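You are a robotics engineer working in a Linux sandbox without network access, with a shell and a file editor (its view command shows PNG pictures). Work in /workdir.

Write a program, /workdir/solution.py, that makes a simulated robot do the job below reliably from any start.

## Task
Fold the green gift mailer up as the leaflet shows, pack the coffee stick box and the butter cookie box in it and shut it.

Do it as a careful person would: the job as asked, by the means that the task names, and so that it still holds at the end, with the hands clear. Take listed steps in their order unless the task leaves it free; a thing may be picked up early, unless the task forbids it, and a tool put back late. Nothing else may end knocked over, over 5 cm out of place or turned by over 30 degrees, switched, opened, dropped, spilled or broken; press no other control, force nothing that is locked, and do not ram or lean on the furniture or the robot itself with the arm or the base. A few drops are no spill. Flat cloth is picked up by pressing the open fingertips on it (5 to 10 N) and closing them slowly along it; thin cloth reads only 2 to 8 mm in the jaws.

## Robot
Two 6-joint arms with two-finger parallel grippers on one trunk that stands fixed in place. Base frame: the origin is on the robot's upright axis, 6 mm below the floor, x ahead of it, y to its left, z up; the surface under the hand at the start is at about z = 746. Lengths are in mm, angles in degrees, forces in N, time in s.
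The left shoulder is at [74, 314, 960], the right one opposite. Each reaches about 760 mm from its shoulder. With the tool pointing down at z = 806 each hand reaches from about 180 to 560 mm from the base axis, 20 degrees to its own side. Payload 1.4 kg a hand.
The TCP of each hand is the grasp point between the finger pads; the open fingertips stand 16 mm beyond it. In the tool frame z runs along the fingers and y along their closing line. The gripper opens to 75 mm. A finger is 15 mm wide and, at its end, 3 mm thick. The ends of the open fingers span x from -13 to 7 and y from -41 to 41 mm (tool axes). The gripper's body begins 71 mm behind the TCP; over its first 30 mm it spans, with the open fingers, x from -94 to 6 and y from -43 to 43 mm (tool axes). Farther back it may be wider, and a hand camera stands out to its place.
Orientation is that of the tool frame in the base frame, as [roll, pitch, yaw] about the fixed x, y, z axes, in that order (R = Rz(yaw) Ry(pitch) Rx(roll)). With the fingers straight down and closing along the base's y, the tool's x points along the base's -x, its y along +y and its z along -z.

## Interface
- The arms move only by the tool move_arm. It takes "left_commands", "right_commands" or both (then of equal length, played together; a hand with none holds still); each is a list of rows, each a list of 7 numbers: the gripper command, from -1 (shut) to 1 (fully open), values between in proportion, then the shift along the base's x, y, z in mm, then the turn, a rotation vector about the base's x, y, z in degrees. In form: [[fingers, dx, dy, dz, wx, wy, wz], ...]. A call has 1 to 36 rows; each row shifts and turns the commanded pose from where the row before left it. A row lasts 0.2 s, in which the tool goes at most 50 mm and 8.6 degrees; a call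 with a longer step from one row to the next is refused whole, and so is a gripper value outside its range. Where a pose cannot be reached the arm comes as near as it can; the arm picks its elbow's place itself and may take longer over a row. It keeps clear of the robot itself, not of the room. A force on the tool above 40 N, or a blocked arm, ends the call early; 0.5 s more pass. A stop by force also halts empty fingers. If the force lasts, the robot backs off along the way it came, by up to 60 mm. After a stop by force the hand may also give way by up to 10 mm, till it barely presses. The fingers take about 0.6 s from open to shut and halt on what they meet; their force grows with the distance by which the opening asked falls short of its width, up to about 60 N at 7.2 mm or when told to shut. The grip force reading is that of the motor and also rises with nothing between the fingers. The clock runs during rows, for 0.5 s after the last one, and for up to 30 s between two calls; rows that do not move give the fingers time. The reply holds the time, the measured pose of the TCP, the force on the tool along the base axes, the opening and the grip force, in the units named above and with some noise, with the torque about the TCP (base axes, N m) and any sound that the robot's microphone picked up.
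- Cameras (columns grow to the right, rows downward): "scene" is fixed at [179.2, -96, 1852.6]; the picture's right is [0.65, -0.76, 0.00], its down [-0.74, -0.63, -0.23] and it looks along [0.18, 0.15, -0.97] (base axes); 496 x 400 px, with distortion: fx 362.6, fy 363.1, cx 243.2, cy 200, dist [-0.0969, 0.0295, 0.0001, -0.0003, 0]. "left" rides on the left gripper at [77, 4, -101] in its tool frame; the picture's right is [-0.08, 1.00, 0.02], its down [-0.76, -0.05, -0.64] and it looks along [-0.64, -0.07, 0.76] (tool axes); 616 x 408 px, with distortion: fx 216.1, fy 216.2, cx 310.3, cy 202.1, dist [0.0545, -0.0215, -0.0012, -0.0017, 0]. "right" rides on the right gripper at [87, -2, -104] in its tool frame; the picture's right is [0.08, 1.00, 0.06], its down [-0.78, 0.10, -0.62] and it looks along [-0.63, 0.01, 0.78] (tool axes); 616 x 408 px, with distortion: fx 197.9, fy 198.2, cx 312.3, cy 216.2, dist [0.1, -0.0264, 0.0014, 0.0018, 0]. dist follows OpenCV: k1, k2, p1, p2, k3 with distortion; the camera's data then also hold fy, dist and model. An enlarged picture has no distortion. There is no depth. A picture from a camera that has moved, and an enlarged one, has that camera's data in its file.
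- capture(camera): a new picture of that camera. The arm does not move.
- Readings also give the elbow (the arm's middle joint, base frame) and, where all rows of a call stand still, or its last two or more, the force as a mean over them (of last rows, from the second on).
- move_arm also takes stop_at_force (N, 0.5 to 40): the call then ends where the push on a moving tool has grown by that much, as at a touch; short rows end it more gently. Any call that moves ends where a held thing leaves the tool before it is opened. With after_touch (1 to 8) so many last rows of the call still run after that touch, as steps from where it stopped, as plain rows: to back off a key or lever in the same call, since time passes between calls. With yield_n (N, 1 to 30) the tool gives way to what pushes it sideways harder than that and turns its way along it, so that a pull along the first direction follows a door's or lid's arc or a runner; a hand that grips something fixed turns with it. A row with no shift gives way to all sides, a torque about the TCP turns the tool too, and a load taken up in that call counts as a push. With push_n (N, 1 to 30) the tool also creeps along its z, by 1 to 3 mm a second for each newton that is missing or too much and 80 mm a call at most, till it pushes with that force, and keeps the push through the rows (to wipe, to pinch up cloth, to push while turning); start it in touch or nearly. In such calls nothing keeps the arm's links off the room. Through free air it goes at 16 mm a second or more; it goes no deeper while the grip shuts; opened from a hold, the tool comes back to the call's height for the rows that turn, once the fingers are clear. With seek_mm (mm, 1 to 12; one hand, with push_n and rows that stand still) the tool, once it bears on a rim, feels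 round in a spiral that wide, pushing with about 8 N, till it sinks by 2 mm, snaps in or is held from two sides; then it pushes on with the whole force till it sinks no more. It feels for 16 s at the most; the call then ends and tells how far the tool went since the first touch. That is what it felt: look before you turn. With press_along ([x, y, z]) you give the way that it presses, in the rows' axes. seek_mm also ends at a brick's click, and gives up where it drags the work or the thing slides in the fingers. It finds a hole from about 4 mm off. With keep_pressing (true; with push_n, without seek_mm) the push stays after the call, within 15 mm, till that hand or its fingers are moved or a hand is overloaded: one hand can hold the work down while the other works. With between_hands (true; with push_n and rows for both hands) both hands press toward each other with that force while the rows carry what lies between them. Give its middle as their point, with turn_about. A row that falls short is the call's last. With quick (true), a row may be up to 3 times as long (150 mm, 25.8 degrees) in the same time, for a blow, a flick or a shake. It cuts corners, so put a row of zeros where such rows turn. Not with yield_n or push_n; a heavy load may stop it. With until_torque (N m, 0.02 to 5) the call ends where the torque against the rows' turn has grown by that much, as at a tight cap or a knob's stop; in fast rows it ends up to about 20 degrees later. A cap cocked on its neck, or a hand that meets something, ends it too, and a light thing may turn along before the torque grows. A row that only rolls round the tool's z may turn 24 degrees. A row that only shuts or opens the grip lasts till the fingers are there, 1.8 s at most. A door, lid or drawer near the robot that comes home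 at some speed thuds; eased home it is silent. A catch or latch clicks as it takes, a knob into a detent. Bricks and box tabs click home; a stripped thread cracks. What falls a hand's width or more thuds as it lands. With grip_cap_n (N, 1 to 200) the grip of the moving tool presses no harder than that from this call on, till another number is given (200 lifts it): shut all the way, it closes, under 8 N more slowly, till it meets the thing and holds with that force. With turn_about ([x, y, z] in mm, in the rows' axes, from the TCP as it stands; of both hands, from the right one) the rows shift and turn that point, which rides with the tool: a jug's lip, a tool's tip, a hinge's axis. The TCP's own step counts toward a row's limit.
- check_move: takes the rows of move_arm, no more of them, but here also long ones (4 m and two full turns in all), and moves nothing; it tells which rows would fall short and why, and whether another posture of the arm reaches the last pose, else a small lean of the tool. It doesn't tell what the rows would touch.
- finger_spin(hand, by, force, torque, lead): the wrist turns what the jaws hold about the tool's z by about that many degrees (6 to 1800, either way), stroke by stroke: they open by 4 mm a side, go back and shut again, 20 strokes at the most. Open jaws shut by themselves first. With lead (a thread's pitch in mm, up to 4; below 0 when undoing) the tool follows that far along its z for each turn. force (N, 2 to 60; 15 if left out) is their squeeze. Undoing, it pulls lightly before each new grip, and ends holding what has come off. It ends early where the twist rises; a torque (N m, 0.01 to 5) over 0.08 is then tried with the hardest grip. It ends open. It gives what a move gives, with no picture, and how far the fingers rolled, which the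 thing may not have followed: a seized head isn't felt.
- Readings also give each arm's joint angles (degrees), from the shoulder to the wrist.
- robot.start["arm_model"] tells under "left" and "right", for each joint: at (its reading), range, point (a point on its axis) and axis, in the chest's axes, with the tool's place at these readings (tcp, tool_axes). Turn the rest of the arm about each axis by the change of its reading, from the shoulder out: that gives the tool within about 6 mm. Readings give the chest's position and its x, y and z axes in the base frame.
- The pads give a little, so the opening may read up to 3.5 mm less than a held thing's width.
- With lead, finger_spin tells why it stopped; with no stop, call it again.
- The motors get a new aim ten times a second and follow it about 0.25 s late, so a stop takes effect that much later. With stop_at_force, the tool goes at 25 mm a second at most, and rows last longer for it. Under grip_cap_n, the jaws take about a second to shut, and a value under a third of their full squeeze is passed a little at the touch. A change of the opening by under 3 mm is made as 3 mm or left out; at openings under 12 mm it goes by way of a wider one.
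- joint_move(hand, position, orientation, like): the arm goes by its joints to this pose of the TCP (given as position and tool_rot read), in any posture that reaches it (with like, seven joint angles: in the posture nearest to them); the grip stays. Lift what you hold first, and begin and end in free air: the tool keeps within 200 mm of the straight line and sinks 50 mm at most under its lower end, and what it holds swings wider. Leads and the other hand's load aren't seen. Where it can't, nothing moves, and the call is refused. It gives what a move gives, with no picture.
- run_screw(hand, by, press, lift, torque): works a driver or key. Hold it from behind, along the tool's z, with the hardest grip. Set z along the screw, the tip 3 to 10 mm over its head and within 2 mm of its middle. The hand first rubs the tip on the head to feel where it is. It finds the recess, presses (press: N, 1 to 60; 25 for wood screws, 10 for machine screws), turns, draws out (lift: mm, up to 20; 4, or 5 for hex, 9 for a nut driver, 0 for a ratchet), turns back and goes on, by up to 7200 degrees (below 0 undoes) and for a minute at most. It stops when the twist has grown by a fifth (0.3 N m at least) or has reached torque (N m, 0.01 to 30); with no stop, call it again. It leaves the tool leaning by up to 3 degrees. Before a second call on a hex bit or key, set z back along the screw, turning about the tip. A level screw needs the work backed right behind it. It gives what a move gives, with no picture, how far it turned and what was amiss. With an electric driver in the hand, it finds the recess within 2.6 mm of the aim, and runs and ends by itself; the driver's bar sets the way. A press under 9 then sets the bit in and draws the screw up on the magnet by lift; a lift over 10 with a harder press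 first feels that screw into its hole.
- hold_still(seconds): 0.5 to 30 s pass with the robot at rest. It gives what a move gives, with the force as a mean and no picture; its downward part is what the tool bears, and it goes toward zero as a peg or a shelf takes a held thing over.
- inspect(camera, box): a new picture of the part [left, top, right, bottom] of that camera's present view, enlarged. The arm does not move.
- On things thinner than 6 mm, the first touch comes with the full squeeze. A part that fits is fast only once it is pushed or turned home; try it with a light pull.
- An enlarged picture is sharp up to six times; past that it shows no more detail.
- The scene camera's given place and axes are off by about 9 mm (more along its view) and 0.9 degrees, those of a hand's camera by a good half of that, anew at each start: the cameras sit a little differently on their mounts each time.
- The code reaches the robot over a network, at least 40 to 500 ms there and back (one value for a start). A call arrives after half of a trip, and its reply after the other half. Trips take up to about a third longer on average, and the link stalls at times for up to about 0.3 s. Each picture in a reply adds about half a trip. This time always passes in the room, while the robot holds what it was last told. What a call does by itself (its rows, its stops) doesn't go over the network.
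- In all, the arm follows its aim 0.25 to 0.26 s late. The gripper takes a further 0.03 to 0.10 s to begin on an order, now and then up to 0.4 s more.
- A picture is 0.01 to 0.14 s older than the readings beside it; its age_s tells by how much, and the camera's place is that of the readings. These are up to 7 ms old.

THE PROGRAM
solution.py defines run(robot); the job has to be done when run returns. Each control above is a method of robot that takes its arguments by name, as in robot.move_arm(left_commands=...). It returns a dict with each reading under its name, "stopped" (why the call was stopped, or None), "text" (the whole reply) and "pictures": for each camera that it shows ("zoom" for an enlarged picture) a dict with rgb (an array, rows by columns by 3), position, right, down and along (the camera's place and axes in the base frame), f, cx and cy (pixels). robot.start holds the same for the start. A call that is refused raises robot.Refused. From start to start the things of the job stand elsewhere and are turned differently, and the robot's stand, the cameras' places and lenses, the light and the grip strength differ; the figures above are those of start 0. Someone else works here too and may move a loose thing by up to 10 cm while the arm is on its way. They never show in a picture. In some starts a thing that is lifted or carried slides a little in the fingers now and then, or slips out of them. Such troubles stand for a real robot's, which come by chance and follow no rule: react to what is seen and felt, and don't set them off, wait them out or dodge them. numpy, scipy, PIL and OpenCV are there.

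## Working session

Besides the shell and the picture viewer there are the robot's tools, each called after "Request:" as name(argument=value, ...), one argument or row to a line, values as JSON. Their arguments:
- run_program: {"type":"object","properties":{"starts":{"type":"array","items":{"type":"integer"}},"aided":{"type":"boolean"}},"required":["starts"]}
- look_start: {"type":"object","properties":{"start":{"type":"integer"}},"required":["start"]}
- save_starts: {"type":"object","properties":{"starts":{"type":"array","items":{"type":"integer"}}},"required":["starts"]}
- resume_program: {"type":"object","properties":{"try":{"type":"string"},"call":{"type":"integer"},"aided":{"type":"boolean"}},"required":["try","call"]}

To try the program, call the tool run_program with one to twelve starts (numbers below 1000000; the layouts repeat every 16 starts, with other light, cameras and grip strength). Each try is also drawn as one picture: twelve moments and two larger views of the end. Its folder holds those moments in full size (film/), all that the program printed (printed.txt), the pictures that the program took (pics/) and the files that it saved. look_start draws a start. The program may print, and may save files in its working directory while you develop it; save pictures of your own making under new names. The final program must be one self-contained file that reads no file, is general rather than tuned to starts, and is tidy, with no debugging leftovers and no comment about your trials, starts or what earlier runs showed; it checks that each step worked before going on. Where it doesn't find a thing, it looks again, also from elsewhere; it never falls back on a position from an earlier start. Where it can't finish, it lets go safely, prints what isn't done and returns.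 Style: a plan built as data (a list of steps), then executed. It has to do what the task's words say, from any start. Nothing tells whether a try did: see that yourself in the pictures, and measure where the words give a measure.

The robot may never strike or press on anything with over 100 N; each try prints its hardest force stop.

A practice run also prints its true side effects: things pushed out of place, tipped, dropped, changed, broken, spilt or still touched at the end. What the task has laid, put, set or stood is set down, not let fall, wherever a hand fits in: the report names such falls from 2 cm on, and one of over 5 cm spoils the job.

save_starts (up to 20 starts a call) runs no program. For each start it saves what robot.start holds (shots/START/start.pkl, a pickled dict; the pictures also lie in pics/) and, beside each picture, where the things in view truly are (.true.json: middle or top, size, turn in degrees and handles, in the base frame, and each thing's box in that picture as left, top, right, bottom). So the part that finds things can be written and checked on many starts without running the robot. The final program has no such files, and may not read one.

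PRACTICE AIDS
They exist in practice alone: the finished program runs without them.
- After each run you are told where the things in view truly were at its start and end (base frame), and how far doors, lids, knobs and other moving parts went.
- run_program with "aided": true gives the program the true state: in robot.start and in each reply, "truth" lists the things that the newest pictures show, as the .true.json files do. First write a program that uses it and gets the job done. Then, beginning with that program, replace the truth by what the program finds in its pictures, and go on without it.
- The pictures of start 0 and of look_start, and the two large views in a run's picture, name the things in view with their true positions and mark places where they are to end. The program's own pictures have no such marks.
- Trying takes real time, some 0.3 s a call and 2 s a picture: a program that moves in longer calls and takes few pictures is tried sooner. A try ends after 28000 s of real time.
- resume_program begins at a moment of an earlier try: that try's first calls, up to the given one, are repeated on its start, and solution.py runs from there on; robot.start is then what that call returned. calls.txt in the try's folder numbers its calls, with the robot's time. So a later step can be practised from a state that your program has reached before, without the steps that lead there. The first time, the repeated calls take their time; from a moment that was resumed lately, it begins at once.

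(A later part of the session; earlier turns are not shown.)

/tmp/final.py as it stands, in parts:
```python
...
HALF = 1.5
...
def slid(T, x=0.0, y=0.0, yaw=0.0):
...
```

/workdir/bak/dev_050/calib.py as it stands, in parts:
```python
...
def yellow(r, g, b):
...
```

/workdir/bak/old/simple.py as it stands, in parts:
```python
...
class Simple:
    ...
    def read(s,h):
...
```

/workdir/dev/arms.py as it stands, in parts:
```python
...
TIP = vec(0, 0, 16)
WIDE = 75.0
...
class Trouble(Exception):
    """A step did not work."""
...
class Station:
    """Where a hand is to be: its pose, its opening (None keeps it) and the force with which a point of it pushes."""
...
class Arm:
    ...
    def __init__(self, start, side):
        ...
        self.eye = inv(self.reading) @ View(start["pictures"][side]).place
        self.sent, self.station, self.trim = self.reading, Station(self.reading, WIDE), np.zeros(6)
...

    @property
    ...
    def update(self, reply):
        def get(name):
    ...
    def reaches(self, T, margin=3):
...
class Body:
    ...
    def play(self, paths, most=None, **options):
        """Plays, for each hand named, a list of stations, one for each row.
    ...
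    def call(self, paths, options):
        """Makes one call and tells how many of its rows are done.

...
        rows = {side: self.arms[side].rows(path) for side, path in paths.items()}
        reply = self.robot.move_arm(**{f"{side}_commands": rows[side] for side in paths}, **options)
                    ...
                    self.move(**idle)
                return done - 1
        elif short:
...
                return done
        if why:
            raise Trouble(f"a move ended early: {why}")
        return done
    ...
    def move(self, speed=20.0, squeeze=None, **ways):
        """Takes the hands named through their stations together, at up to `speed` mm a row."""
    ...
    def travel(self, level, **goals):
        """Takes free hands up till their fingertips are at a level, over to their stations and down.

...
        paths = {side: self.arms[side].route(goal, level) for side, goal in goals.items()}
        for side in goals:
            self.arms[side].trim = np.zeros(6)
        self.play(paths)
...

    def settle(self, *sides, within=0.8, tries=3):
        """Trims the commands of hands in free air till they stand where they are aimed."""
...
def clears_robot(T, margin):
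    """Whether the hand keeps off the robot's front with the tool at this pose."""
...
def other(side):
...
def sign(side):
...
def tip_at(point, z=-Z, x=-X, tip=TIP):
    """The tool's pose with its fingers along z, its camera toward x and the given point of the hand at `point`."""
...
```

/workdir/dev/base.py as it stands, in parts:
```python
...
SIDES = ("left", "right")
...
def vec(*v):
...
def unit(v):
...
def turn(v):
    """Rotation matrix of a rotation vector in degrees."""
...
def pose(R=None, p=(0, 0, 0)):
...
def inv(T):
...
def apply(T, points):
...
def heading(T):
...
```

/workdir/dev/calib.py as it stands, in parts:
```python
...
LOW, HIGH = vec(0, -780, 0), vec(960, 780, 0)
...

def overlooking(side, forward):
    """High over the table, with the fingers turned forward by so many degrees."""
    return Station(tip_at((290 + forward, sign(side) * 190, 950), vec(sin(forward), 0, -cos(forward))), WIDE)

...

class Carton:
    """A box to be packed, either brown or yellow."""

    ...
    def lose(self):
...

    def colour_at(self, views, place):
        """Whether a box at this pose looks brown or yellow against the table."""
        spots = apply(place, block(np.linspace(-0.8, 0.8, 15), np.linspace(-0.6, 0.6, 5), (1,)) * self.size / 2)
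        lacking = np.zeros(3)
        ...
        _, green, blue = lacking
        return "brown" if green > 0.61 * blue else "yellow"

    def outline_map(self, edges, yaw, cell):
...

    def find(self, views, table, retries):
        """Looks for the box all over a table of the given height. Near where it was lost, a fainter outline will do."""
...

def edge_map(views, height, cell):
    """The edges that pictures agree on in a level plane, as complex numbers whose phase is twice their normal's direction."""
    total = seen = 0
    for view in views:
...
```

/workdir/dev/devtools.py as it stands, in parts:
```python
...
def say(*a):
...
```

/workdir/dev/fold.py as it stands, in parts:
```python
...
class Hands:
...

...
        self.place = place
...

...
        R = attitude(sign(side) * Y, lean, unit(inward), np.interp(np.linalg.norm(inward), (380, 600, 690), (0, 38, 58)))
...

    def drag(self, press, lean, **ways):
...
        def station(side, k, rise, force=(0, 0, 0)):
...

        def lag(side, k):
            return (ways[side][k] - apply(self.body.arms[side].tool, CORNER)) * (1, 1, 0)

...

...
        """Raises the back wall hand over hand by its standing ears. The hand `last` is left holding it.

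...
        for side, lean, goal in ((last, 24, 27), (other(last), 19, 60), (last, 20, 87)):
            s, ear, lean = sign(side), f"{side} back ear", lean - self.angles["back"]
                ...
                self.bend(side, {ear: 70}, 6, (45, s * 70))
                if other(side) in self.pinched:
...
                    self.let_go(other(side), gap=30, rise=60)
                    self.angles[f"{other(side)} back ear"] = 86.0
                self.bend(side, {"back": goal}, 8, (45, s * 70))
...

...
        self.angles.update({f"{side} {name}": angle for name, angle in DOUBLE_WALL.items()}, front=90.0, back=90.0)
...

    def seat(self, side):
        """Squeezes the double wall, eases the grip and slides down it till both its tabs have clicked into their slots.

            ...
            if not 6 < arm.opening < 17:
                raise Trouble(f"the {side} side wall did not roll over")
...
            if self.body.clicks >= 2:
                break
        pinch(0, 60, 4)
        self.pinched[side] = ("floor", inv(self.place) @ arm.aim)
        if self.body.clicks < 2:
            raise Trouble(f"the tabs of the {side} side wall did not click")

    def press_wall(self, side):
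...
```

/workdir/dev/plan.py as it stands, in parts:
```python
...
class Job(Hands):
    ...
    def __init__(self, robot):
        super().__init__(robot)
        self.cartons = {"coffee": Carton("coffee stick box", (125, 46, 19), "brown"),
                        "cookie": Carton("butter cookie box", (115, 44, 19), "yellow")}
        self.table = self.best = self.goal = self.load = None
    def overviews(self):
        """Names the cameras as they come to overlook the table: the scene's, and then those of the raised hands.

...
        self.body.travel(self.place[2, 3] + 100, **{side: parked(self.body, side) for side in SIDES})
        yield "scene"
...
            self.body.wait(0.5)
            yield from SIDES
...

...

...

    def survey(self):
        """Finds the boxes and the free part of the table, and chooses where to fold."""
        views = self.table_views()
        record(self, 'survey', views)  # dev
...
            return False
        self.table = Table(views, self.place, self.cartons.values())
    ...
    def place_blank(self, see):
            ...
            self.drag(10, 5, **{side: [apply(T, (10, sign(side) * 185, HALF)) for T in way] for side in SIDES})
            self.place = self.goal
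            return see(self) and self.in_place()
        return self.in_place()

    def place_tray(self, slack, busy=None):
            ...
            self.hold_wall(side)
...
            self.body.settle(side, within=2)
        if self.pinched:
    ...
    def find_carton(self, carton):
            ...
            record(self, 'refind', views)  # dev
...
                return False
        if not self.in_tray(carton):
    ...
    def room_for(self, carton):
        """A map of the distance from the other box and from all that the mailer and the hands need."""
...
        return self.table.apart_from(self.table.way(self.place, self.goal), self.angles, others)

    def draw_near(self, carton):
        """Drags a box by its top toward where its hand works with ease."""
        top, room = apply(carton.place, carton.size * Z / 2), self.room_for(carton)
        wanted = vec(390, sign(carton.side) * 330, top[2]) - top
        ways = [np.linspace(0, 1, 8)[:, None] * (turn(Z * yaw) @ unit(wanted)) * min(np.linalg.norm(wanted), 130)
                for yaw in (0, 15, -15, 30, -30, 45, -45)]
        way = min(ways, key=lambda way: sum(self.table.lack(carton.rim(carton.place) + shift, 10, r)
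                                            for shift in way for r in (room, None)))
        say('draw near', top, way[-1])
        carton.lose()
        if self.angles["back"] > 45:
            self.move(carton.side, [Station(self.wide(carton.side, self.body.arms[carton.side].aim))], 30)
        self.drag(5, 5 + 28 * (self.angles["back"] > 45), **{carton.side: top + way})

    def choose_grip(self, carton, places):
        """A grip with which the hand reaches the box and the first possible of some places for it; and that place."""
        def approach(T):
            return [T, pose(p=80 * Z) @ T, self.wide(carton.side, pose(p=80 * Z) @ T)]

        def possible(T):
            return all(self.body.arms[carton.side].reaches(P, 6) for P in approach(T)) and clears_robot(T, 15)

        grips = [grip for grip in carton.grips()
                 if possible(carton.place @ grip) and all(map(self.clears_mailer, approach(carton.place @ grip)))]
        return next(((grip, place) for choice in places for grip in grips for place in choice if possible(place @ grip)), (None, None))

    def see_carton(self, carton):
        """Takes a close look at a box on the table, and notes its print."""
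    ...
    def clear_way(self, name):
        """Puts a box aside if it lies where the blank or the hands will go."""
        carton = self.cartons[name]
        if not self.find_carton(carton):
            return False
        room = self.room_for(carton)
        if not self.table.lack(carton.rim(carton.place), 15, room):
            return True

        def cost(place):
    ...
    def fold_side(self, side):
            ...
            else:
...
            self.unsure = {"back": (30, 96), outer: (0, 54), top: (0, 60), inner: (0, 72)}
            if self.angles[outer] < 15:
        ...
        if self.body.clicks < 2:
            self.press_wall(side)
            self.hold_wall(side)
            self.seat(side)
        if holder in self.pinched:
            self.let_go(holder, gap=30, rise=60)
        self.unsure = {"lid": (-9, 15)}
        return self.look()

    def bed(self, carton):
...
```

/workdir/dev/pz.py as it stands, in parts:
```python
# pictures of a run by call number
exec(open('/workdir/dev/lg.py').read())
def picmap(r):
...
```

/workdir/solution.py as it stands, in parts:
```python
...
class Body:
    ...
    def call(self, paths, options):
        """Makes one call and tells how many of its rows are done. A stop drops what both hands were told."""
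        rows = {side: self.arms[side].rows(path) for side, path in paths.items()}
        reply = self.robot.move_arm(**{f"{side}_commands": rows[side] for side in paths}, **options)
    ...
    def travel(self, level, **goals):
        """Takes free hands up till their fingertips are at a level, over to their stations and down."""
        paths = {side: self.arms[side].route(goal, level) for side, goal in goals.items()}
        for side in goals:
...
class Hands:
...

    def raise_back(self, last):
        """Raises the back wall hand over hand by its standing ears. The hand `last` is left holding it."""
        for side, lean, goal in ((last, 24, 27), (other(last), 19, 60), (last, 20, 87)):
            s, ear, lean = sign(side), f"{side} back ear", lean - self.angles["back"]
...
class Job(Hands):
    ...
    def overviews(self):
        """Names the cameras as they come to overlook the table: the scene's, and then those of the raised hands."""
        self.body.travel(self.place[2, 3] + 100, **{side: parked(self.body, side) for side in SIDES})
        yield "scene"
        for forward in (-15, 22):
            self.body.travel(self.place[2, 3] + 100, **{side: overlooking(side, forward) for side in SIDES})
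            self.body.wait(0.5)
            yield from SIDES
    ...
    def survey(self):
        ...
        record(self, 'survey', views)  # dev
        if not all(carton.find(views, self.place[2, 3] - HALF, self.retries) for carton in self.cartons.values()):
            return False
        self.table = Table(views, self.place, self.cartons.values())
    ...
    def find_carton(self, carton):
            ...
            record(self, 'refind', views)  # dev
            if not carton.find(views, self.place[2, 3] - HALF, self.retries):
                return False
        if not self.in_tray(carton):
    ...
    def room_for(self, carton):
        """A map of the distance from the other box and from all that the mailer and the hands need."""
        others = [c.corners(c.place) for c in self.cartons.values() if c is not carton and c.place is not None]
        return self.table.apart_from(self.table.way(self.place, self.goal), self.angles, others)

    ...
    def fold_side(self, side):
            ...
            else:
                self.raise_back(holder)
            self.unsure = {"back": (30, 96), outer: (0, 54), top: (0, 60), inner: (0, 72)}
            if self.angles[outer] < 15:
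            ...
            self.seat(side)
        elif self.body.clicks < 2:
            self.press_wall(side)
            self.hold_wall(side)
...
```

```bash
cd /workdir; cat dev/ed.py; diff -rq dev bak/dev_072 | head; cat > /tmp/e1.py <<'E'
exec(open('/workdir/dev/ed.py').read())
f=F('arms')
f.rep('''        self.sent, self.station, self.trim = self.reading, Station(self.reading, WIDE), np.zeros(6)
''','''        self.sent, self.station, self.trim = self.reading, Station(self.reading, WIDE), np.zeros(6)
        self.fell_short = False
''')
f.rep('''        """Makes one call and tells how many of its rows are done. A stop drops what both hands were told."""
''','''        """Makes one call and tells how many of its rows are done.

        A stop drops what both hands were told. A row that falls short by only a little counts as done."""
''')
f.rep('''                return done - 1
        if why:
''','''                return done - 1
        elif short:
            self.arms[short[1]].fell_short = True
            if float(short[2]) < 15:
                return done
        if why:
''')
f.rep('''        """Takes free hands up till their fingertips are at a level, over to their stations and down."""
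''','''        """Takes free hands up till their fingertips are at a level, over to their stations and down.

        Where a free hand comes to rest tells what a row that fell short has made of its command."""
''')
f.rep('''        self.play(paths)

    def settle(''','''        self.play(paths)
        for arm in (self.arms[side] for side in goals):
            if arm.fell_short:
                arm.sent, arm.fell_short = arm.reading, False

    def settle(''')
f.save()

f=F('fold')
f.rep('''    def drag(self, press, lean, **ways):
        """Presses fingertips on a thing and takes it along, as each hand named follows its points in the base frame."""
        def station(side, k, rise, force=(0, 0, 0)):
            inward = self.body.arms[side].inward(ways[side][k])
            R = attitude(sign(side) * Y, lean, unit(inward), np.interp(np.linalg.norm(inward), (380, 600, 690), (0, 38, 58)))
            return Station(pose(R, ways[side][k] + rise * Z - R @ CORNER), 0, force, CORNER)
''','''    def slide(self, place):
        """Takes the mailer over the table to a pose, with the hands that pinch it."""
        self.place = place
        self.body.move(8, **{side: [self.pinching(side, self.angles)] for side in self.pinched})
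        say('  slid', *[apply(a.aim, TIP) - apply(a.tool, TIP) for a in self.body.arms.values()])

    def dragging(self, side, point, lean, force=(0, 0, 0)):
        """The station of shut fingertips at a point of the base frame, the hand tilted as far as the reach demands."""
        inward = self.body.arms[side].inward(point)
        R = attitude(sign(side) * Y, lean, unit(inward), np.interp(np.linalg.norm(inward), (380, 600, 690), (0, 38, 58)))
        return Station(pose(R, point - R @ CORNER), 0, force, CORNER)

    def drag(self, press, lean, **ways):
        """Presses fingertips down and draws them along, as each hand named follows its points in the base frame."""
        def station(side, k, rise, force=(0, 0, 0)):
            return self.dragging(side, ways[side][k] + rise * Z, lean, force)
''')
f.rep('''    def raise_back(self, last):
        """Raises the back wall hand over hand by its standing ears. The hand `last` is left holding it."""
''','''    def raise_back(self, last, distance):
        """Raises the back wall hand over hand by its standing ears. The hand `last` is left holding it.

        Once the lid is off the table, both hands slide the mailer out to at least this distance from the robot."""
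''')
f.rep('''                if other(side) in self.pinched:
                    self.let_go(other(side), gap=30, rise=60)
''','''                if other(side) in self.pinched:
                    if side == last and self.place[0, 3] < distance - 8:
                        self.slide(slid(self.place, distance - self.place[0, 3]))
                    self.let_go(other(side), gap=30, rise=60)
''')
f.rep('''    def seat(self, side):
''','''    def note_rolled(self, side):
        """Notes that a side wall is rolled over, but may yet spring back."""
        self.angles.update({f"{side} {name}": angle for name, angle in DOUBLE_WALL.items()}, front=90.0, back=90.0)
        self.unsure = {f"{side} outer": (33, 96), f"{side} top": (36, 84), f"{side} inner": (57, 105)}

    def seat(self, side):
''')
f.rep('''                raise Trouble(f"the {side} side wall did not roll over")
''','''                raise Trouble(f"the {side} side wall did not roll over")
            self.note_rolled(side)
''')
f.rep('''        self.pinched[side] = ("floor", inv(self.place) @ arm.aim)
''','''        self.pinched[side] = ("floor", inv(self.place) @ arm.aim)
        if self.body.clicks < 2:
            raise Trouble(f"the tabs of the {side} side wall did not click")
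''')
f.save()

f=F('plan')
f.rep('''                self.raise_back(holder)
''','''                self.raise_back(holder, self.best[0, 3])
''')
f.rep('''            self.press_wall(side)
            self.hold_wall(side)
            self.seat(side)
        self.angles.update({f"{side} {name}": angle for name, angle in DOUBLE_WALL.items()}, front=90.0, back=90.0)
        if self.body.clicks < 2:
            self.unsure = {outer: (33, 96), top: (36, 84), inner: (57, 105)}
            raise Trouble(f"the tabs of the {side} side wall did not click")
''','''            self.press_wall(side)
            self.hold_wall(side)
            self.seat(side)
''')
f.rep('''        elif self.body.clicks < 2:
''','''        self.note_rolled(side)
        if self.body.clicks < 2:
''')
f.rep('''            self.place = self.goal
            self.move(side, [self.pinching(side, self.angles)], 8)
''','''            self.slide(self.goal)
''')
f.rep('''        """Names the cameras as they come to overlook the table: the scene's, and then those of the raised hands."""
''','''        """Names the cameras as they come to overlook the table: the scene's, and then those of the raised hands.

        On a new attempt the hands also look from farther out."""
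''')
f.rep('''        for forward in (-15, 22):
            self.body.travel(self.place[2, 3] + 100, **{side: overlooking(side, forward) for side in SIDES})
''','''        farther = 330 + 100 * (self.retries % 2)
        for out, forward in [(190, -15), (190, 22)] + [(farther, 22), (farther, -15)] * bool(self.retries):
            self.body.travel(self.place[2, 3] + 100, **{side: overlooking(side, out, forward) for side in SIDES})
''')
f.rep('''        if not all(carton.find(views, self.place[2, 3] - HALF, self.retries) for carton in self.cartons.values()):
''','''        if not all(self.search(carton, views) for carton in self.cartons.values()):
''')
f.rep('''            if not carton.find(views, self.place[2, 3] - HALF, self.retries):
''','''            if not self.search(carton, views):
''')
f.rep('''    def survey(self):
''','''    def besides(self, carton):
        """The other boxes whose places are known."""
        return [c for c in self.cartons.values() if c is not carton and c.place is not None]

    def search(self, carton, views):
        return carton.find(views, self.place[2, 3] - HALF, self.besides(carton), self.retries)

    def survey(self):
''')
f.rep('''        others = [c.corners(c.place) for c in self.cartons.values() if c is not carton and c.place is not None]
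''','''        others = [c.corners(c.place) for c in self.besides(carton)]
''')
a=f.s.index('    def draw_near(') if hasattr(f,'s') else None
print(a)
f.save()
E
python3 /tmp/e1.py
```

```text
class F:
    def __init__(s,n): s.p=f'/workdir/dev/{n}.py'; s.s=open(s.p).read()
    def rep(s,a,b):
        assert s.s.count(a)==1,(s.s.count(a),a); s.s=s.s.replace(a,b); return s
    def cut(s,a,b,new=''):
        assert s.s.count(a)==1,(s.s.count(a),a); i=s.s.index(a); j=s.s.index(b,i+1); s.s=s.s[:i]+new+s.s[j:]; return s
    def save(s): open(s.p,'w').write(s.s)
Only in dev: pz.py
6052
```

```bash
cd /workdir; cat > /tmp/e2.py <<'E'
exec(open('/workdir/dev/ed.py').read())
f=F('plan')
f.cut('    def draw_near(','    def choose_grip(','''    def draw_near(self, carton):
        """Sets the fingertips down behind a box, and sweeps it toward where its hand works with ease."""
        side, foot, room = carton.side, apply(carton.place, -carton.size * Z / 2), self.room_for(carton)
        wanted = vec(390, sign(side) * 330, foot[2]) - foot
        length = min(np.linalg.norm(wanted), 130)

        def behind(way, margin):
            return foot - way * min((carton.size[:2] / 2 + margin) / (np.abs(way @ carton.place[:3, :2]) + 1e-6))

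        def cost(way):
            lack = np.mean([self.table.lack(carton.rim(carton.place) + way * far, 10, r)
                            for far in np.linspace(0, length, 8) for r in (room, None)])
            start = self.dragging(side, behind(way, 35), 33)
            return lack + self.table.lack(behind(way, 35)[None], 10) + 100 * (not self.clears_mailer(start.T)) - 50 * way @ unit(wanted)

        way = min((turn(Z * yaw) @ unit(wanted) for yaw in range(-45, 46, 15)), key=cost)
        say('draw near', foot, way * length, behind(way, 35), cost(way))
        points = np.linspace(behind(way, 35), behind(way, 10) + way * length, 11)
        carton.lose()
        if self.angles["back"] > 45:
            self.move(side, [Station(self.wide(side, self.body.arms[side].aim))], 30)
        self.drag(5, 33, **{side: points})

''')
f.rep('''        """Puts a box aside if it lies where the blank or the hands will go."""
''','''        """Draws a box near if it is out of reach, and puts it aside if it lies where the blank or the hands will go."""
''')
f.rep('''        room = self.room_for(carton)
        if not self.table.lack(carton.rim(carton.place), 15, room):
            return True
''','''        room = self.room_for(carton)
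        if not self.table.lack(carton.rim(carton.place), 15, room) and self.grips_for(carton):
            return True
''')
f.cut('    def choose_grip(','    def see_carton(','''    def approach(self, side, T):
        """The poses through which a hand comes down to this one."""
        return [T, pose(p=80 * Z) @ T, self.wide(side, pose(p=80 * Z) @ T)]

    def possible(self, side, T):
        return all(self.body.arms[side].reaches(P, 6) for P in self.approach(side, T)) and clears_robot(T, 15)

    def grips_for(self, carton):
        """The grips with which its hand can take a box where it lies."""
        return [grip for grip in carton.grips() if self.possible(carton.side, carton.place @ grip)
                and all(map(self.clears_mailer, self.approach(carton.side, carton.place @ grip)))]

    def choose_grip(self, carton, places):
        """A grip with which the hand reaches the box and the first possible of some places for it; and that place."""
        grips = self.grips_for(carton)
        return next(((grip, place) for choice in places for grip in grips for place in choice
                     if self.possible(carton.side, place @ grip)), (None, None))

''')
f.rep('''Carton("coffee stick box", (125, 46, 19), "brown")''','''Carton("coffee stick box", (125, 46, 19), BROWN)''')
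f.rep('''(115, 44, 19), "yellow")''','''(115, 44, 19), YELLOW)''')
f.save()
f=F('calib')
f.rep('''def overlooking(side, forward):
    """High over the table, with the fingers turned forward by so many degrees."""
    return Station(tip_at((290 + forward, sign(side) * 190, 950),''','''def overlooking(side, out, forward):
    """High over the table and so far out to the side, with the fingers turned forward by so many degrees."""
    return Station(tip_at((290 + forward, sign(side) * out, 950),''')
f.rep('''class Carton:
''','''BROWN, YELLOW = 1, -1


class Carton:
''')
f.rep('''    def colour_at(self, views, place):
        """Whether a box at this pose looks brown or yellow against the table."""
''','''    def brownness(self, views, place):
        """How brown a box at this pose looks against the table; below 0 it looks yellow."""
''')
f.rep('''        return "brown" if green > 0.61 * blue else "yellow"
''','''        return green / max(blue, 1) - 0.6
''')
f.cut('    def find(self','\n\ndef edge_map','''    def find(self, views, table, others, retries):
        """Looks for the box all over a table of the given height, but not where the other boxes lie.

        The best in outline and colour is taken. Near where the box was lost, a fainter outline will do."""
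        edges = edge_map(views, table + self.size[2], 3)
        maps = np.array([self.outline_map(edges, yaw, 3) for yaw in range(0, 180, 4)])
        worth, found = maps.max(0), []
        for _ in range(5):
            _, score, _, (column, row) = cv2.minMaxLoc(worth)
            cv2.circle(worth, (column, row), 17, -2, -1)
            place = pose(turn(Z * 4 * maps[:, row, column].argmax()), LOW + (3 * row, 3 * column, table + self.size[2] / 2))
            say('box', self.name, place[:3, 3], heading(place), score)
            near = self.lost_at is not None and np.linalg.norm(place[:3, 3] - self.lost_at) < 150
            taken = any(np.linalg.norm(place[:2, 3] - box.place[:2, 3]) < 40 for box in others)
            if score > (0.5 if near else 0.65) - 0.03 * min(retries, 3) and not taken:
                likeness = self.colour * self.brownness(views, place)
                if likeness > -0.15:
                    found.append((score + 3 * min(likeness, 0.2), place))
        if found:
            _, self.place = max(found, key=lambda candidate: candidate[0])
        return bool(found)
''')
f.save()
E
python3 /tmp/e2.py; cat > /tmp/fnd.py <<'E'
exec(open('/workdir/dev/lg.py').read())
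say=lambda *a:None
import sys
DATA=pickle.load(open('/tmp/surveys.pkl','rb'))[int(sys.argv[1])::2]
ok=0
for r,e in DATA:
    C={"coffee": Carton("coffee stick box", (125, 46, 19), BROWN),"cookie": Carton("butter cookie box", (115, 44, 19), YELLOW)}
    vs=[unpackview(d) for d in e['views']]
    for k,c in C.items():
        P=truebox(e,c.name)
        if e['tag']=='refind' and P is not None: c.lost_at=P[:3,3]
        got=c.find(vs,e['place'][2,3]-HALF,[o for o in C.values() if o is not c and o.place is not None],0)
        d=np.linalg.norm(c.place[:2,3]-P[:2,3]) if got and P is not None else None
        if d is None or d>12: print(r,e['tag'],e['n'],k,got,d)
        else: ok+=1
print('ok',ok)
E
(OMP_NUM_THREADS=1 python3 /tmp/fnd.py 0 & OMP_NUM_THREADS=1 python3 /tmp/fnd.py 1; wait)
```

```text
ok 74
073_start236 survey 97 coffee False None
ok 73
```

```bash
cd /workdir; cat > /tmp/dn.py <<'E'
exec(open('/workdir/dev/lg.py').read())
say=lambda *a:None
for n in (78,705):
    j=unplain(pickle.loads(zlib.decompress(open(f'/workdir/runs/073_start235/ck_{n}.pkl','rb').read()))['job'])
    c=j.cartons['cookie']; z=c.place[2,3]; j.move=lambda *a,**k:None
    for x,y,yaw in ((621,-171,100),(642,-189,96),(700,-200,100),(720,-170,100),(621,-90,100),(612,-339,90),(612,-450,60),(560,-130,100),(540,-170,100),(660,-300,10),(660,-300,45),(260,-300,90),(260,-300,0),(430,-170,0),(430,-170,90),(480,-620,0),(380,-650,90)):
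        c.place=pose(turn(Z*yaw),(x,y,z)); c.side='right'
        g=len(j.grips_for(c))
        def drag(press,lean,right):
            a=j.body.arms['right']
            print(n,(x,y,yaw),'grips',g,right[0,:2].round(),right[-1,:2].round(),'reach',[''.join(str(int(a.reaches(j.dragging('right',p,l).T,1))) for p in right[::2]) for l in (33,5)],'clear',''.join(str(int(j.clears_mailer(j.dragging('right',p,33).T))) for p in right[::2]),''.join(str(int(clears_robot(j.dragging('right',p,33).T,4))) for p in right[::2]))
        j.drag=drag; j.draw_near(c)
E
python3 /tmp/dn.py
```

```text
78 (621, -171, 100) grips 0 [ 669. -115.] [ 564. -238.] reach ['111111', '111111'] clear 111111 111111
78 (642, -189, 96) grips 0 [ 696. -159.] [ 559. -235.] reach ['111111', '111111'] clear 111111 111111
78 (700, -200, 100) grips 0 [ 754. -177.] [ 610. -238.] reach ['111111', '111111'] clear 111111 111111
78 (720, -170, 100) grips 0 [ 773. -144.] [ 633. -212.] reach ['111111', '111111'] clear 111111 111111
78 (621, -90, 100) grips 0 [645.   8.] [ 608. -145.] reach ['111111', '111111'] clear 111111 111111
78 (612, -339, 90) grips 0 [ 669. -326.] [ 517. -360.] reach ['111111', '111111'] clear 111111 111111
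78 (612, -450, 60) grips 0 [ 662. -477.] [ 526. -403.] reach ['111111', '111111'] clear 111111 111111
78 (560, -130, 100) grips 0 [578. -33.] [ 550. -187.] reach ['111111', '111111'] clear 111111 111111
78 (540, -170, 100) grips 8 [563. -72.] [ 527. -225.] reach ['111111', '111111'] clear 111111 111111
78 (660, -300, 10) grips 1 [ 752. -290.] [ 598. -307.] reach ['111111', '111111'] clear 111111 111111
78 (660, -300, 45) grips 1 [ 751. -290.] [ 582. -309.] reach ['111111', '111111'] clear 111111 111111
78 (260, -300, 90) grips 8 [ 203. -287.] [ 355. -322.] reach ['111111', '111111'] clear 111111 001111
78 (260, -300, 0) grips 0 [ 224. -243.] [ 309. -378.] reach ['111100', '111111'] clear 111111 011111
78 (430, -170, 0) grips 5 [ 414. -113.] [ 457. -263.] reach ['111111', '111111'] clear 111111 111111
78 (430, -170, 90) grips 7 [404. -78.] [ 446. -227.] reach ['111111', '111111'] clear 111111 111111
78 (480, -620, 0) grips 3 [ 467. -677.] [ 501. -525.] reach ['000000', '000001'] clear 111111 111111
78 (380, -650, 90) grips 4 [ 437. -711.] [ 323. -589.] reach ['000000', '000000'] clear 111111 111111
705 (621, -171, 100) grips 0 [ 669. -115.] [ 564. -238.] reach ['111111', '111111'] clear 111111 111111
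705 (642, -189, 96) grips 0 [ 696. -159.] [ 559. -235.] reach ['111111', '111111'] clear 111111 111111
705 (700, -200, 100) grips 0 [ 754. -177.] [ 610. -238.] reach ['111111', '111111'] clear 111111 111111
705 (720, -170, 100) grips 0 [ 773. -144.] [ 633. -212.] reach ['111111', '111111'] clear 111111 111111
705 (621, -90, 100) grips 0 [670. -39.] [ 558. -155.] reach ['111111', '111111'] clear 110011 111111
705 (612, -339, 90) grips 0 [ 669. -326.] [ 517. -360.] reach ['111111', '111111'] clear 111111 111111
705 (612, -450, 60) grips 0 [ 662. -477.] [ 526. -403.] reach ['111111', '111111'] clear 111111 111111
705 (560, -130, 100) grips 0 [ 614. -111.] [ 468. -163.] reach ['111111', '111111'] clear 111111 111111
705 (540, -170, 100) grips 0 [ 592. -138.] [ 459. -220.] reach ['111111', '111111'] clear 111111 111111
705 (660, -300, 10) grips 2 [ 752. -290.] [ 598. -307.] reach ['111111', '111111'] clear 111111 111111
705 (660, -300, 45) grips 1 [ 751. -290.] [ 582. -309.] reach ['111111', '111111'] clear 111111 111111
705 (260, -300, 90) grips 7 [ 203. -287.] [ 355. -322.] reach ['111111', '111111'] clear 111111 001111
705 (260, -300, 0) grips 0 [ 224. -243.] [ 309. -378.] reach ['111100', '111111'] clear 111111 011111
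705 (430, -170, 0) grips 5 [ 414. -113.] [ 457. -263.] reach ['111111', '111111'] clear 011111 111111
705 (430, -170, 90) grips 4 [404. -78.] [ 446. -227.] reach ['111111', '111111'] clear 001111 111111
705 (480, -620, 0) grips 3 [ 467. -677.] [ 501. -525.] reach ['000000', '000001'] clear 111111 111111
705 (380, -650, 90) grips 4 [ 437. -711.] [ 323. -589.] reach ['000000', '000000'] clear 111111 111111
```

```bash
cd /workdir; cat > /tmp/e3.py <<'E'
exec(open('/workdir/dev/ed.py').read())
f=F('plan')
f.cut('    def draw_near(','    def approach(','''    def draw_near(self, carton):
        """Sets the fingertips down behind a box, and sweeps it toward where its hand works with ease."""
        side, foot, room = carton.side, apply(carton.place, -carton.size * Z / 2), self.room_for(carton)
        wanted = vec(360, sign(side) * 330, foot[2]) - foot
        length = min(np.linalg.norm(wanted), 110)

        def stroke(way):
            far, near = (min((carton.size[:2] / 2 + gap) / (np.abs(way @ carton.place[:3, :2]) + 1e-6)) for gap in (35, 10))
            return foot + np.linspace(-far, length - near, 10)[:, None] * way

        def cost(way):
            lack = np.mean([self.table.lack(carton.rim(carton.place) + way * far, 10, r)
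                            for far in np.linspace(0, length, 8) for r in (room, None)])
            meets = sum(not self.clears_mailer(self.dragging(side, point, 33).T) for point in stroke(way))
            return lack + self.table.lack(stroke(way), 10) + 30 * meets - 150 * way @ unit(wanted)

        points = stroke(min((turn(Z * yaw) @ unit(wanted) for yaw in range(-45, 46, 15)), key=cost))
        say('draw near', foot, points[0], points[-1])
        carton.lose()
        if self.angles["back"] > 45:
            self.move(side, [Station(self.wide(side, self.body.arms[side].aim))], 30)
        self.drag(5, 33, **{side: points})

''')
f.save()
E
python3 /tmp/e3.py; python3 /tmp/dn.py | cut -c1-70,95-
cat > /tmp/extra.py <<'E'
MAX_TROUBLE=3;MAX_TRY={"slide the blank":0,"right side wall":0,"full tray":0,"pack the cookie":4}
def patch(job):
    for a in job.body.arms.values(): a.fell_short=False
    job.cartons['coffee'].colour=BROWN; job.cartons['cookie'].colour=YELLOW
_dr=Hands.drag
def drag(self,*a,**k):
    _dr(self,*a,**k); peek(self,'dragged',*SIDES); say({n:(t['centre'],t['yaw'],t.get('tilt')) for n,t in DEV['truth'].items() if 'box' in n})
Hands.drag=drag
E
ls runs/073_start236/ck* runs/073_start224/ck*; ./mk.sh "$(cat /tmp/extra.py)" runs/073_start223/ck_484.pkl runs/073_start235/ck_705.pkl runs/073_start235/ck_78.pkl runs/073_start236/ck_87.pkl
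```

```text
78 (621, -171, 100) grips 0 [ 670. -120.] [ 572. -222.] reach ['11111'1111
78 (642, -189, 96) grips 0 [ 696. -162.] [ 574. -223.] reach ['11111',111
78 (700, -200, 100) grips 0 [ 754. -179.] [ 628. -228.] reach ['11111'1111
78 (720, -170, 100) grips 0 [ 774. -146.] [ 650. -201.] reach ['11111'1111
78 (621, -90, 100) grips 0 [666. -19.] [ 587. -143.] reach ['11111', '1
78 (612, -339, 90) grips 0 [ 669. -341.] [ 534. -336.] reach ['11111',111
78 (612, -450, 60) grips 0 [ 664. -475.] [ 542. -417.] reach ['11111',111
78 (560, -130, 100) grips 0 [604. -53.] [ 530. -182.] reach ['11111', 11
78 (540, -170, 100) grips 8 [ 590. -126.] [ 486. -218.] reach ['11111'1111
78 (660, -300, 10) grips 1 [ 752. -291.] [ 618. -304.] reach ['11111',111
78 (660, -300, 45) grips 1 [ 750. -291.] [ 601. -306.] reach ['11111',111
78 (260, -300, 90) grips 8 [ 203. -283.] [ 328. -320.] reach ['11111',111
78 (260, -300, 0) grips 0 [ 206. -243.] [ 301. -344.] reach ['11111', 11
78 (430, -170, 0) grips 5 [ 439. -113.] [ 418. -247.] reach ['11111', 11
78 (430, -170, 90) grips 7 [470. -78.] [ 415. -203.] reach ['11111', '1
78 (480, -620, 0) grips 3 [ 487. -677.] [ 470. -543.] reach ['00000', 11
78 (380, -650, 90) grips 4 [ 411. -742.] [ 368. -613.] reach ['00000',111
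705 (621, -171, 100) grips 0 [ 673. -139.] [ 556. -210.] reach ['1111111111
705 (642, -189, 96) grips 0 [ 696. -162.] [ 574. -223.] reach ['11111'1111
705 (700, -200, 100) grips 0 [ 754. -179.] [ 628. -228.] reach ['1111111111
705 (720, -170, 100) grips 0 [ 774. -146.] [ 650. -201.] reach ['1111111111
705 (621, -90, 100) grips 0 [666. -19.] [ 587. -143.] reach ['11111', 11
705 (612, -339, 90) grips 0 [ 669. -341.] [ 534. -336.] reach ['11111'1111
705 (612, -450, 60) grips 0 [ 664. -475.] [ 542. -417.] reach ['11111'1111
705 (560, -130, 100) grips 0 [ 615. -115.] [ 485. -150.] reach ['1111111111
705 (540, -170, 100) grips 0 [ 590. -126.] [ 486. -218.] reach ['1111111111
705 (660, -300, 10) grips 2 [ 752. -291.] [ 618. -304.] reach ['11111'1111
705 (660, -300, 45) grips 1 [ 750. -291.] [ 601. -306.] reach ['11111'1111
705 (260, -300, 90) grips 7 [ 203. -283.] [ 328. -320.] reach ['11111'0111
705 (260, -300, 0) grips 0 [ 206. -243.] [ 301. -344.] reach ['11111',111
705 (430, -170, 0) grips 5 [ 439. -113.] [ 418. -247.] reach ['11111',111
705 (430, -170, 90) grips 4 [394. -78.] [ 444. -205.] reach ['11111', 11
705 (480, -620, 0) grips 3 [ 487. -677.] [ 470. -543.] reach ['00000',111
705 (380, -650, 90) grips 4 [ 411. -742.] [ 368. -613.] reach ['00000'1111
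runs/073_start224/ck_1.pkl
runs/073_start224/ck_109.pkl
runs/073_start224/ck_23.pkl
runs/073_start224/ck_45.pkl
runs/073_start224/ck_49.pkl
runs/073_start224/ck_68.pkl
runs/073_start224/ck_87.pkl
runs/073_start224/ck_98.pkl
runs/073_start236/ck_1.pkl
runs/073_start236/ck_109.pkl
runs/073_start236/ck_29.pkl
runs/073_start236/ck_45.pkl
runs/073_start236/ck_49.pkl
runs/073_start236/ck_68.pkl
runs/073_start236/ck_87.pkl
runs/073_start236/ck_98.pkl
```

Request:
resume_program(
  try="073_start235",
  call=705,
  aided=true,
)

```text
start 235: the program ran to its end; ended at 1158 s after 78 calls; force stops 0; side effects: none; picture: runs/076_start235/film.png
truly, at the start (base frame, mm): green gift mailer middle [467.0, 121.0, 732.0], turned -53.0 degrees; coffee stick box middle [461.0, 444.0, 740.0], turned 5.0 degrees; green gift mailer inside top [470.0, 123.0, 734.0], turned -53.0 degrees; butter cookie box middle [624.0, -179.0, 740.0], turned 99.0 degrees; green gift mailer left wall top middle [374.0, 245.0, 732.0], turned to 0.0 degrees (shut 90.0, open 0.0); green gift mailer left inner wall middle [354.0, 272.0, 732.0], turned to 0.0 degrees (shut 90.0, open 0.0); green gift mailer left front ear middle [335.0, 157.0, 732.0], turned to -0.0 degrees (shut 90.0, open 0.0); green gift mailer left outer wall middle [395.0, 217.0, 732.0], turned to -0.0 degrees (shut 90.0, open 0.0); green gift mailer left back ear middle [469.0, 258.0, 732.0], turned to 0.0 degrees (shut 90.0, open 0.0); green gift mailer front wall middle [399.0, 70.0, 732.0], turned to 0.0 degrees (shut 90.0, open 0.0); green gift mailer back wall middle [536.0, 172.0, 732.0], turned to -0.0 degrees (shut 90.0, open 0.0); green gift mailer left lid wing middle [543.0, 302.0,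 732.0], turned to 0.0 degrees (shut 90.0, open 0.0); green gift mailer lid middle [603.0, 222.0, 732.0], turned to -0.0 degrees (shut 90.0, open 0.0); green gift mailer right front ear middle [465.0, -17.0, 732.0], turned to -0.0 degrees (shut 90.0, open 0.0); green gift mailer right outer wall middle [539.0, 24.0, 732.0], turned to -0.0 degrees (shut 90.0, open 0.0); green gift mailer right back ear middle [600.0, 84.0, 732.0], turned to 0.0 degrees (shut 90.0, open 0.0)
truly, at the end (base frame, mm): green gift mailer middle [425.0, 16.0, 732.0], turned -81.0 degrees; coffee stick box middle [434.0, 18.0, 743.0], turned -82.0 degrees; green gift mailer inside top [429.0, 16.0, 734.0], turned -81.0 degrees; butter cookie box middle [434.0, 17.0, 762.0], turned 99.0 degrees; green gift mailer left lid wing middle [464.0, 123.0, 848.0], turned to 0.2 degrees (shut 90.0, open 0.0); green gift mailer right lid wing middle [495.0, -74.0, 848.0], turned to 0.3 degrees (shut 90.0, open 0.0); green gift mailer left wall top middle [411.0, 100.0, 796.0], turned to 81.6 degrees (shut 90.0, open 0.0); green gift mailer right wall top middle [438.0, -68.0, 796.0], turned to 83.2 degrees (shut 90.0, open 0.0); green gift mailer left outer wall middle [411.0, 103.0, 764.0], turned to 89.6 degrees (shut 90.0, open 0.0); green gift mailer right outer wall middle [439.0, -72.0, 764.0], turned to 89.6 degrees (shut 90.0, open 0.0); green gift mailer left inner wall middle [412.0, 96.0, 765.0], turned to 97.6 degrees (shut 90.0, open 0.0); green gift mailer right inner wall middle [438.0, -65.0, 765.0], turned to 96.1 degrees (shut 90.0, open 0.0); green gift mailer left back ear middle [442.0, 105.0, 763.0], turned to 89.5 degrees (shut 90.0, open 0.0); green gift mailer lid middle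 [480.0, 25.0, 848.0], turned to -0.3 degrees (shut 90.0, open 0.0); green gift mailer tuck flap middle [481.0, 25.0, 928.0], turned to -0.0 degrees (shut 90.0, open 0.0); green gift mailer front wall middle [371.0, 7.0, 763.0], turned to 89.1 degrees (shut 90.0, open 0.0)
truly, parts that move: green gift mailer left wall top turns from 90 (shut) to 0 (open) degrees: 0 at the start, 0 to 81.6 on the way, 81.6 at the end; green gift mailer left inner wall turns from 90 (shut) to 0 (open) degrees: 0 at the start, 0 to 97.6 on the way, 97.6 at the end; green gift mailer left front ear turns from 90 (shut) to 0 (open) degrees: -0 at the start, -0 to 89.5 on the way, 89.5 at the end; green gift mailer left outer wall turns from 90 (shut) to 0 (open) degrees: -0 at the start, -0 to 89.6 on the way, 89.6 at the end; green gift mailer left back ear turns from 90 (shut) to 0 (open) degrees: 0 at the start, 0 to 89.5 on the way, 89.5 at the end; green gift mailer front wall turns from 90 (shut) to 0 (open) degrees: 0 at the start, 0 to 89.1 on the way, 89.1 at the end; green gift mailer back wall turns from 90 (shut) to 0 (open) degrees: -0 at the start, -0 to 89.3 on the way, 89.3 at the end; green gift mailer left lid wing turns from 90 (shut) to 0 (open) degrees: 0 at the start, 0 to 0.2 on the way, 0.2 at the end
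```

Request:
resume_program(
  try="073_start223",
  call=484,
  aided=true,
)

```text
start 223: the program ran to its end; ended at 849 s after 107 calls; force stops 0; side effects: gift mailer left side is still touched; gift mailer left inner is still touched; picture: runs/077_start223/film.png
truly, at the start (base frame, mm): green gift mailer middle [372.0, 36.0, 750.0], turned -97.0 degrees; coffee stick box middle [484.0, 309.0, 758.0], turned -63.0 degrees; green gift mailer inside top [376.0, 35.0, 752.0], turned -97.0 degrees; butter cookie box middle [377.0, -385.0, 758.0], turned -45.0 degrees; green gift mailer right inner wall middle [349.0, -152.0, 750.0], turned to 0.0 degrees (shut 90.0, open 0.0); green gift mailer left front ear middle [302.0, 154.0, 750.0], turned to -0.0 degrees (shut 90.0, open 0.0); green gift mailer right wall top middle [353.0, -118.0, 750.0], turned to 0.0 degrees (shut 90.0, open 0.0); green gift mailer left outer wall middle [386.0, 155.0, 750.0], turned to -0.0 degrees (shut 90.0, open 0.0); green gift mailer front wall middle [287.0, 46.0, 750.0], turned to 0.0 degrees (shut 90.0, open 0.0); green gift mailer right outer wall middle [357.0, -83.0, 750.0], turned to -0.0 degrees (shut 90.0, open 0.0); green gift mailer left wall top middle [391.0, 189.0, 750.0], turned to 0.0 degrees (shut 90.0, open 0.0); green gift mailer left inner wall middle [395.0, 223.0, 750.0], turned to 0.0 degrees (shut 90.0, open 0.0); green gift mailer right back ear middle [442.0, -83.0, 750.0], turned to 0.0 degrees (shut 90.0, open 0.0); green gift mailer right front ear middle [275.0, -62.0, 750.0], turned to -0.0 degrees (shut 90.0, open 0.0); green gift mailer left back ear middle [469.0, 133.0, 750.0], turned to 0.0 degrees (shut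 90.0, open 0.0); green gift mailer back wall middle [457.0, 25.0, 750.0], turned to -0.0 degrees (shut 90.0, open 0.0)
truly, at the end (base frame, mm): green gift mailer middle [391.0, 3.0, 751.0], turned -88.0 degrees; coffee stick box middle [484.0, 309.0, 758.0], turned -63.0 degrees; green gift mailer inside top [395.0, 3.0, 752.0], turned -88.0 degrees; butter cookie box middle [377.0, -385.0, 758.0], turned -45.0 degrees; green gift mailer left inner wall middle [388.0, 85.0, 783.0], turned to 96.7 degrees (shut 90.0, open 0.0); green gift mailer left outer wall middle [388.0, 92.0, 782.0], turned to 89.6 degrees (shut 90.0, open 0.0); green gift mailer left front ear middle [357.0, 87.0, 781.0], turned to 89.5 degrees (shut 90.0, open 0.0); green gift mailer left wall top middle [388.0, 88.0, 814.0], turned to 83.7 degrees (shut 90.0, open 0.0); green gift mailer left back ear middle [420.0, 89.0, 782.0], turned to 89.5 degrees (shut 90.0, open 0.0); green gift mailer front wall middle [336.0, 1.0, 782.0], turned to 88.1 degrees (shut 90.0, open 0.0); green gift mailer left lid wing middle [447.0, 106.0, 866.0], turned to 1.1 degrees (shut 90.0, open 0.0); green gift mailer back wall middle [446.0, 5.0, 782.0], turned to 87.1 degrees (shut 90.0, open 0.0); green gift mailer lid middle [450.0, 5.0, 866.0], turned to 0.1 degrees (shut 90.0, open 0.0); green gift mailer right inner wall middle [397.0, -186.0, 753.0], turned to 0.1 degrees (shut 90.0, open 0.0); green gift mailer right lid wing middle [454.0, -95.0, 867.0], turned to 0.3 degrees (shut 90.0, open 0.0); green gift mailer right wall top middle [396.0, -152.0, 752.0], turned to -0.1 degrees (shut 90.0, open 0.0)
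truly, parts that move: green gift mailer right inner wall turns from 90 (shut) to 0 (open) degrees: 0 at the start, 0 to 0.1 on the way, 0.1 at the end; green gift mailer left front ear turns from 90 (shut) to 0 (open) degrees: -0 at the start, -0 to 90.1 on the way, 89.5 at the end; green gift mailer right wall top turns from 90 (shut) to 0 (open) degrees: 0 at the start, -0.1 to 0 on the way, -0.1 at the end; green gift mailer left outer wall turns from 90 (shut) to 0 (open) degrees: -0 at the start, -0 to 90.4 on the way, 89.6 at the end; green gift mailer front wall turns from 90 (shut) to 0 (open) degrees: 0 at the start, 0 to 90.8 on the way, 88.1 at the end; green gift mailer right outer wall turns from 90 (shut) to 0 (open) degrees: -0 at the start, -0 to 5.7 on the way, 0.5 at the end; green gift mailer left wall top turns from 90 (shut) to 0 (open) degrees: 0 at the start, -0.1 to 99.2 on the way, 83.7 at the end; green gift mailer left inner wall turns from 90 (shut) to 0 (open) degrees: 0 at the start, 0 to 108.8 on the way, 96.7 at the end
```

Request:
resume_program(
  try="073_start236",
  call=87,
  aided=true,
)

```text
start 236: the program ran to its end; ended at 179 s after 51 calls; force stops 0; side effects: the hand isn't clear of gift cookies; picture: runs/078_start236/film.png
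truly, at the start (base frame, mm): green gift mailer middle [347.0, 222.0, 751.0], turned -63.0 degrees; coffee stick box middle [381.0, 553.0, 759.0], turned 104.0 degrees; green gift mailer inside top [351.0, 224.0, 753.0], turned -63.0 degrees; butter cookie box middle [454.0, -106.0, 759.0], turned 8.0 degrees; green gift mailer left inner wall middle [262.0, 391.0, 751.0], turned to 0.0 degrees (shut 90.0, open 0.0); green station plug middle [420.0, 687.0, 755.0], turned 64.0 degrees; blue station plug middle [429.0, 742.0, 755.0], turned -132.0 degrees; green gift mailer left wall top middle [277.0, 360.0, 751.0], turned to 0.0 degrees (shut 90.0, open 0.0); yellow station plug middle [590.0, -294.0, 755.0], turned 101.0 degrees; purple station plug middle [597.0, -328.0, 755.0], turned 101.0 degrees; red station plug middle [584.0, -260.0, 755.0], turned 101.0 degrees; green gift mailer left outer wall middle [293.0, 329.0, 751.0], turned to -0.0 degrees (shut 90.0, open 0.0); green gift mailer left back ear middle [373.0, 357.0, 751.0], turned to 0.0 degrees (shut 90.0, open 0.0); green gift mailer left front ear middle [223.0, 281.0, 751.0], turned to -0.0 degrees (shut 90.0, open 0.0); green gift mailer left lid wing middle [454.0, 388.0, 751.0], turned to 0.0 degrees (shut 90.0, open 0.0)
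truly, at the end (base frame, mm): green gift mailer middle [347.0, 222.0, 751.0], turned -63.0 degrees; coffee stick box middle [381.0, 553.0, 759.0], turned 104.0 degrees; green gift mailer inside top [351.0, 224.0, 753.0], turned -63.0 degrees; butter cookie box middle [415.0, -330.0, 759.0], turned 0.0 degrees; yellow station plug middle [590.0, -294.0, 755.0], turned 101.0 degrees; purple station plug middle [597.0, -328.0, 755.0], turned 101.0 degrees; red station plug middle [584.0, -260.0, 755.0], turned 101.0 degrees; green gift mailer left inner wall middle [262.0, 391.0, 751.0], turned to 0.0 degrees (shut 90.0, open 0.0); green gift mailer left wall top middle [277.0, 360.0, 751.0], turned to 0.0 degrees (shut 90.0, open 0.0); green gift mailer left outer wall middle [293.0, 329.0, 751.0], turned to -0.0 degrees (shut 90.0, open 0.0); green gift mailer left back ear middle [373.0, 357.0, 751.0], turned to 0.0 degrees (shut 90.0, open 0.0); green gift mailer left front ear middle [223.0, 281.0, 751.0], turned to -0.0 degrees (shut 90.0, open 0.0); green gift mailer left lid wing middle [454.0, 388.0, 751.0], turned to 0.0 degrees (shut 90.0, open 0.0); green gift mailer back wall middle [424.0, 261.0, 751.0], turned to -0.0 degrees (shut 90.0, open 0.0); green gift mailer front wall middle [271.0, 184.0, 751.0], turned to 0.0 degrees (shut 90.0, open 0.0); green gift mailer lid middle [499.0, 299.0, 751.0], turned to -0.0 degrees (shut 90.0, open 0.0)
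truly, parts that move: green gift mailer left inner wall turns from 90 (shut) to 0 (open) degrees: 0 at the start, 0 to 0 on the way, 0 at the end; green gift mailer left wall top turns from 90 (shut) to 0 (open) degrees: 0 at the start, 0 to 0 on the way, 0 at the end; green gift mailer left outer wall turns from 90 (shut) to 0 (open) degrees: -0 at the start, -0 to -0 on the way, -0 at the end; green gift mailer left back ear turns from 90 (shut) to 0 (open) degrees: 0 at the start, 0 to 0 on the way, 0 at the end; green gift mailer left front ear turns from 90 (shut) to 0 (open) degrees: -0 at the start, -0 to -0 on the way, -0 at the end; green gift mailer left lid wing turns from 90 (shut) to 0 (open) degrees: 0 at the start, 0 to 0 on the way, 0 at the end; green gift mailer lid turns from 90 (shut) to 0 (open) degrees: -0 at the start, -0 to -0 on the way, -0 at the end; green gift mailer back wall turns from 90 (shut) to 0 (open) degrees: -0 at the start, -0 to -0 on the way, -0 at the end
```

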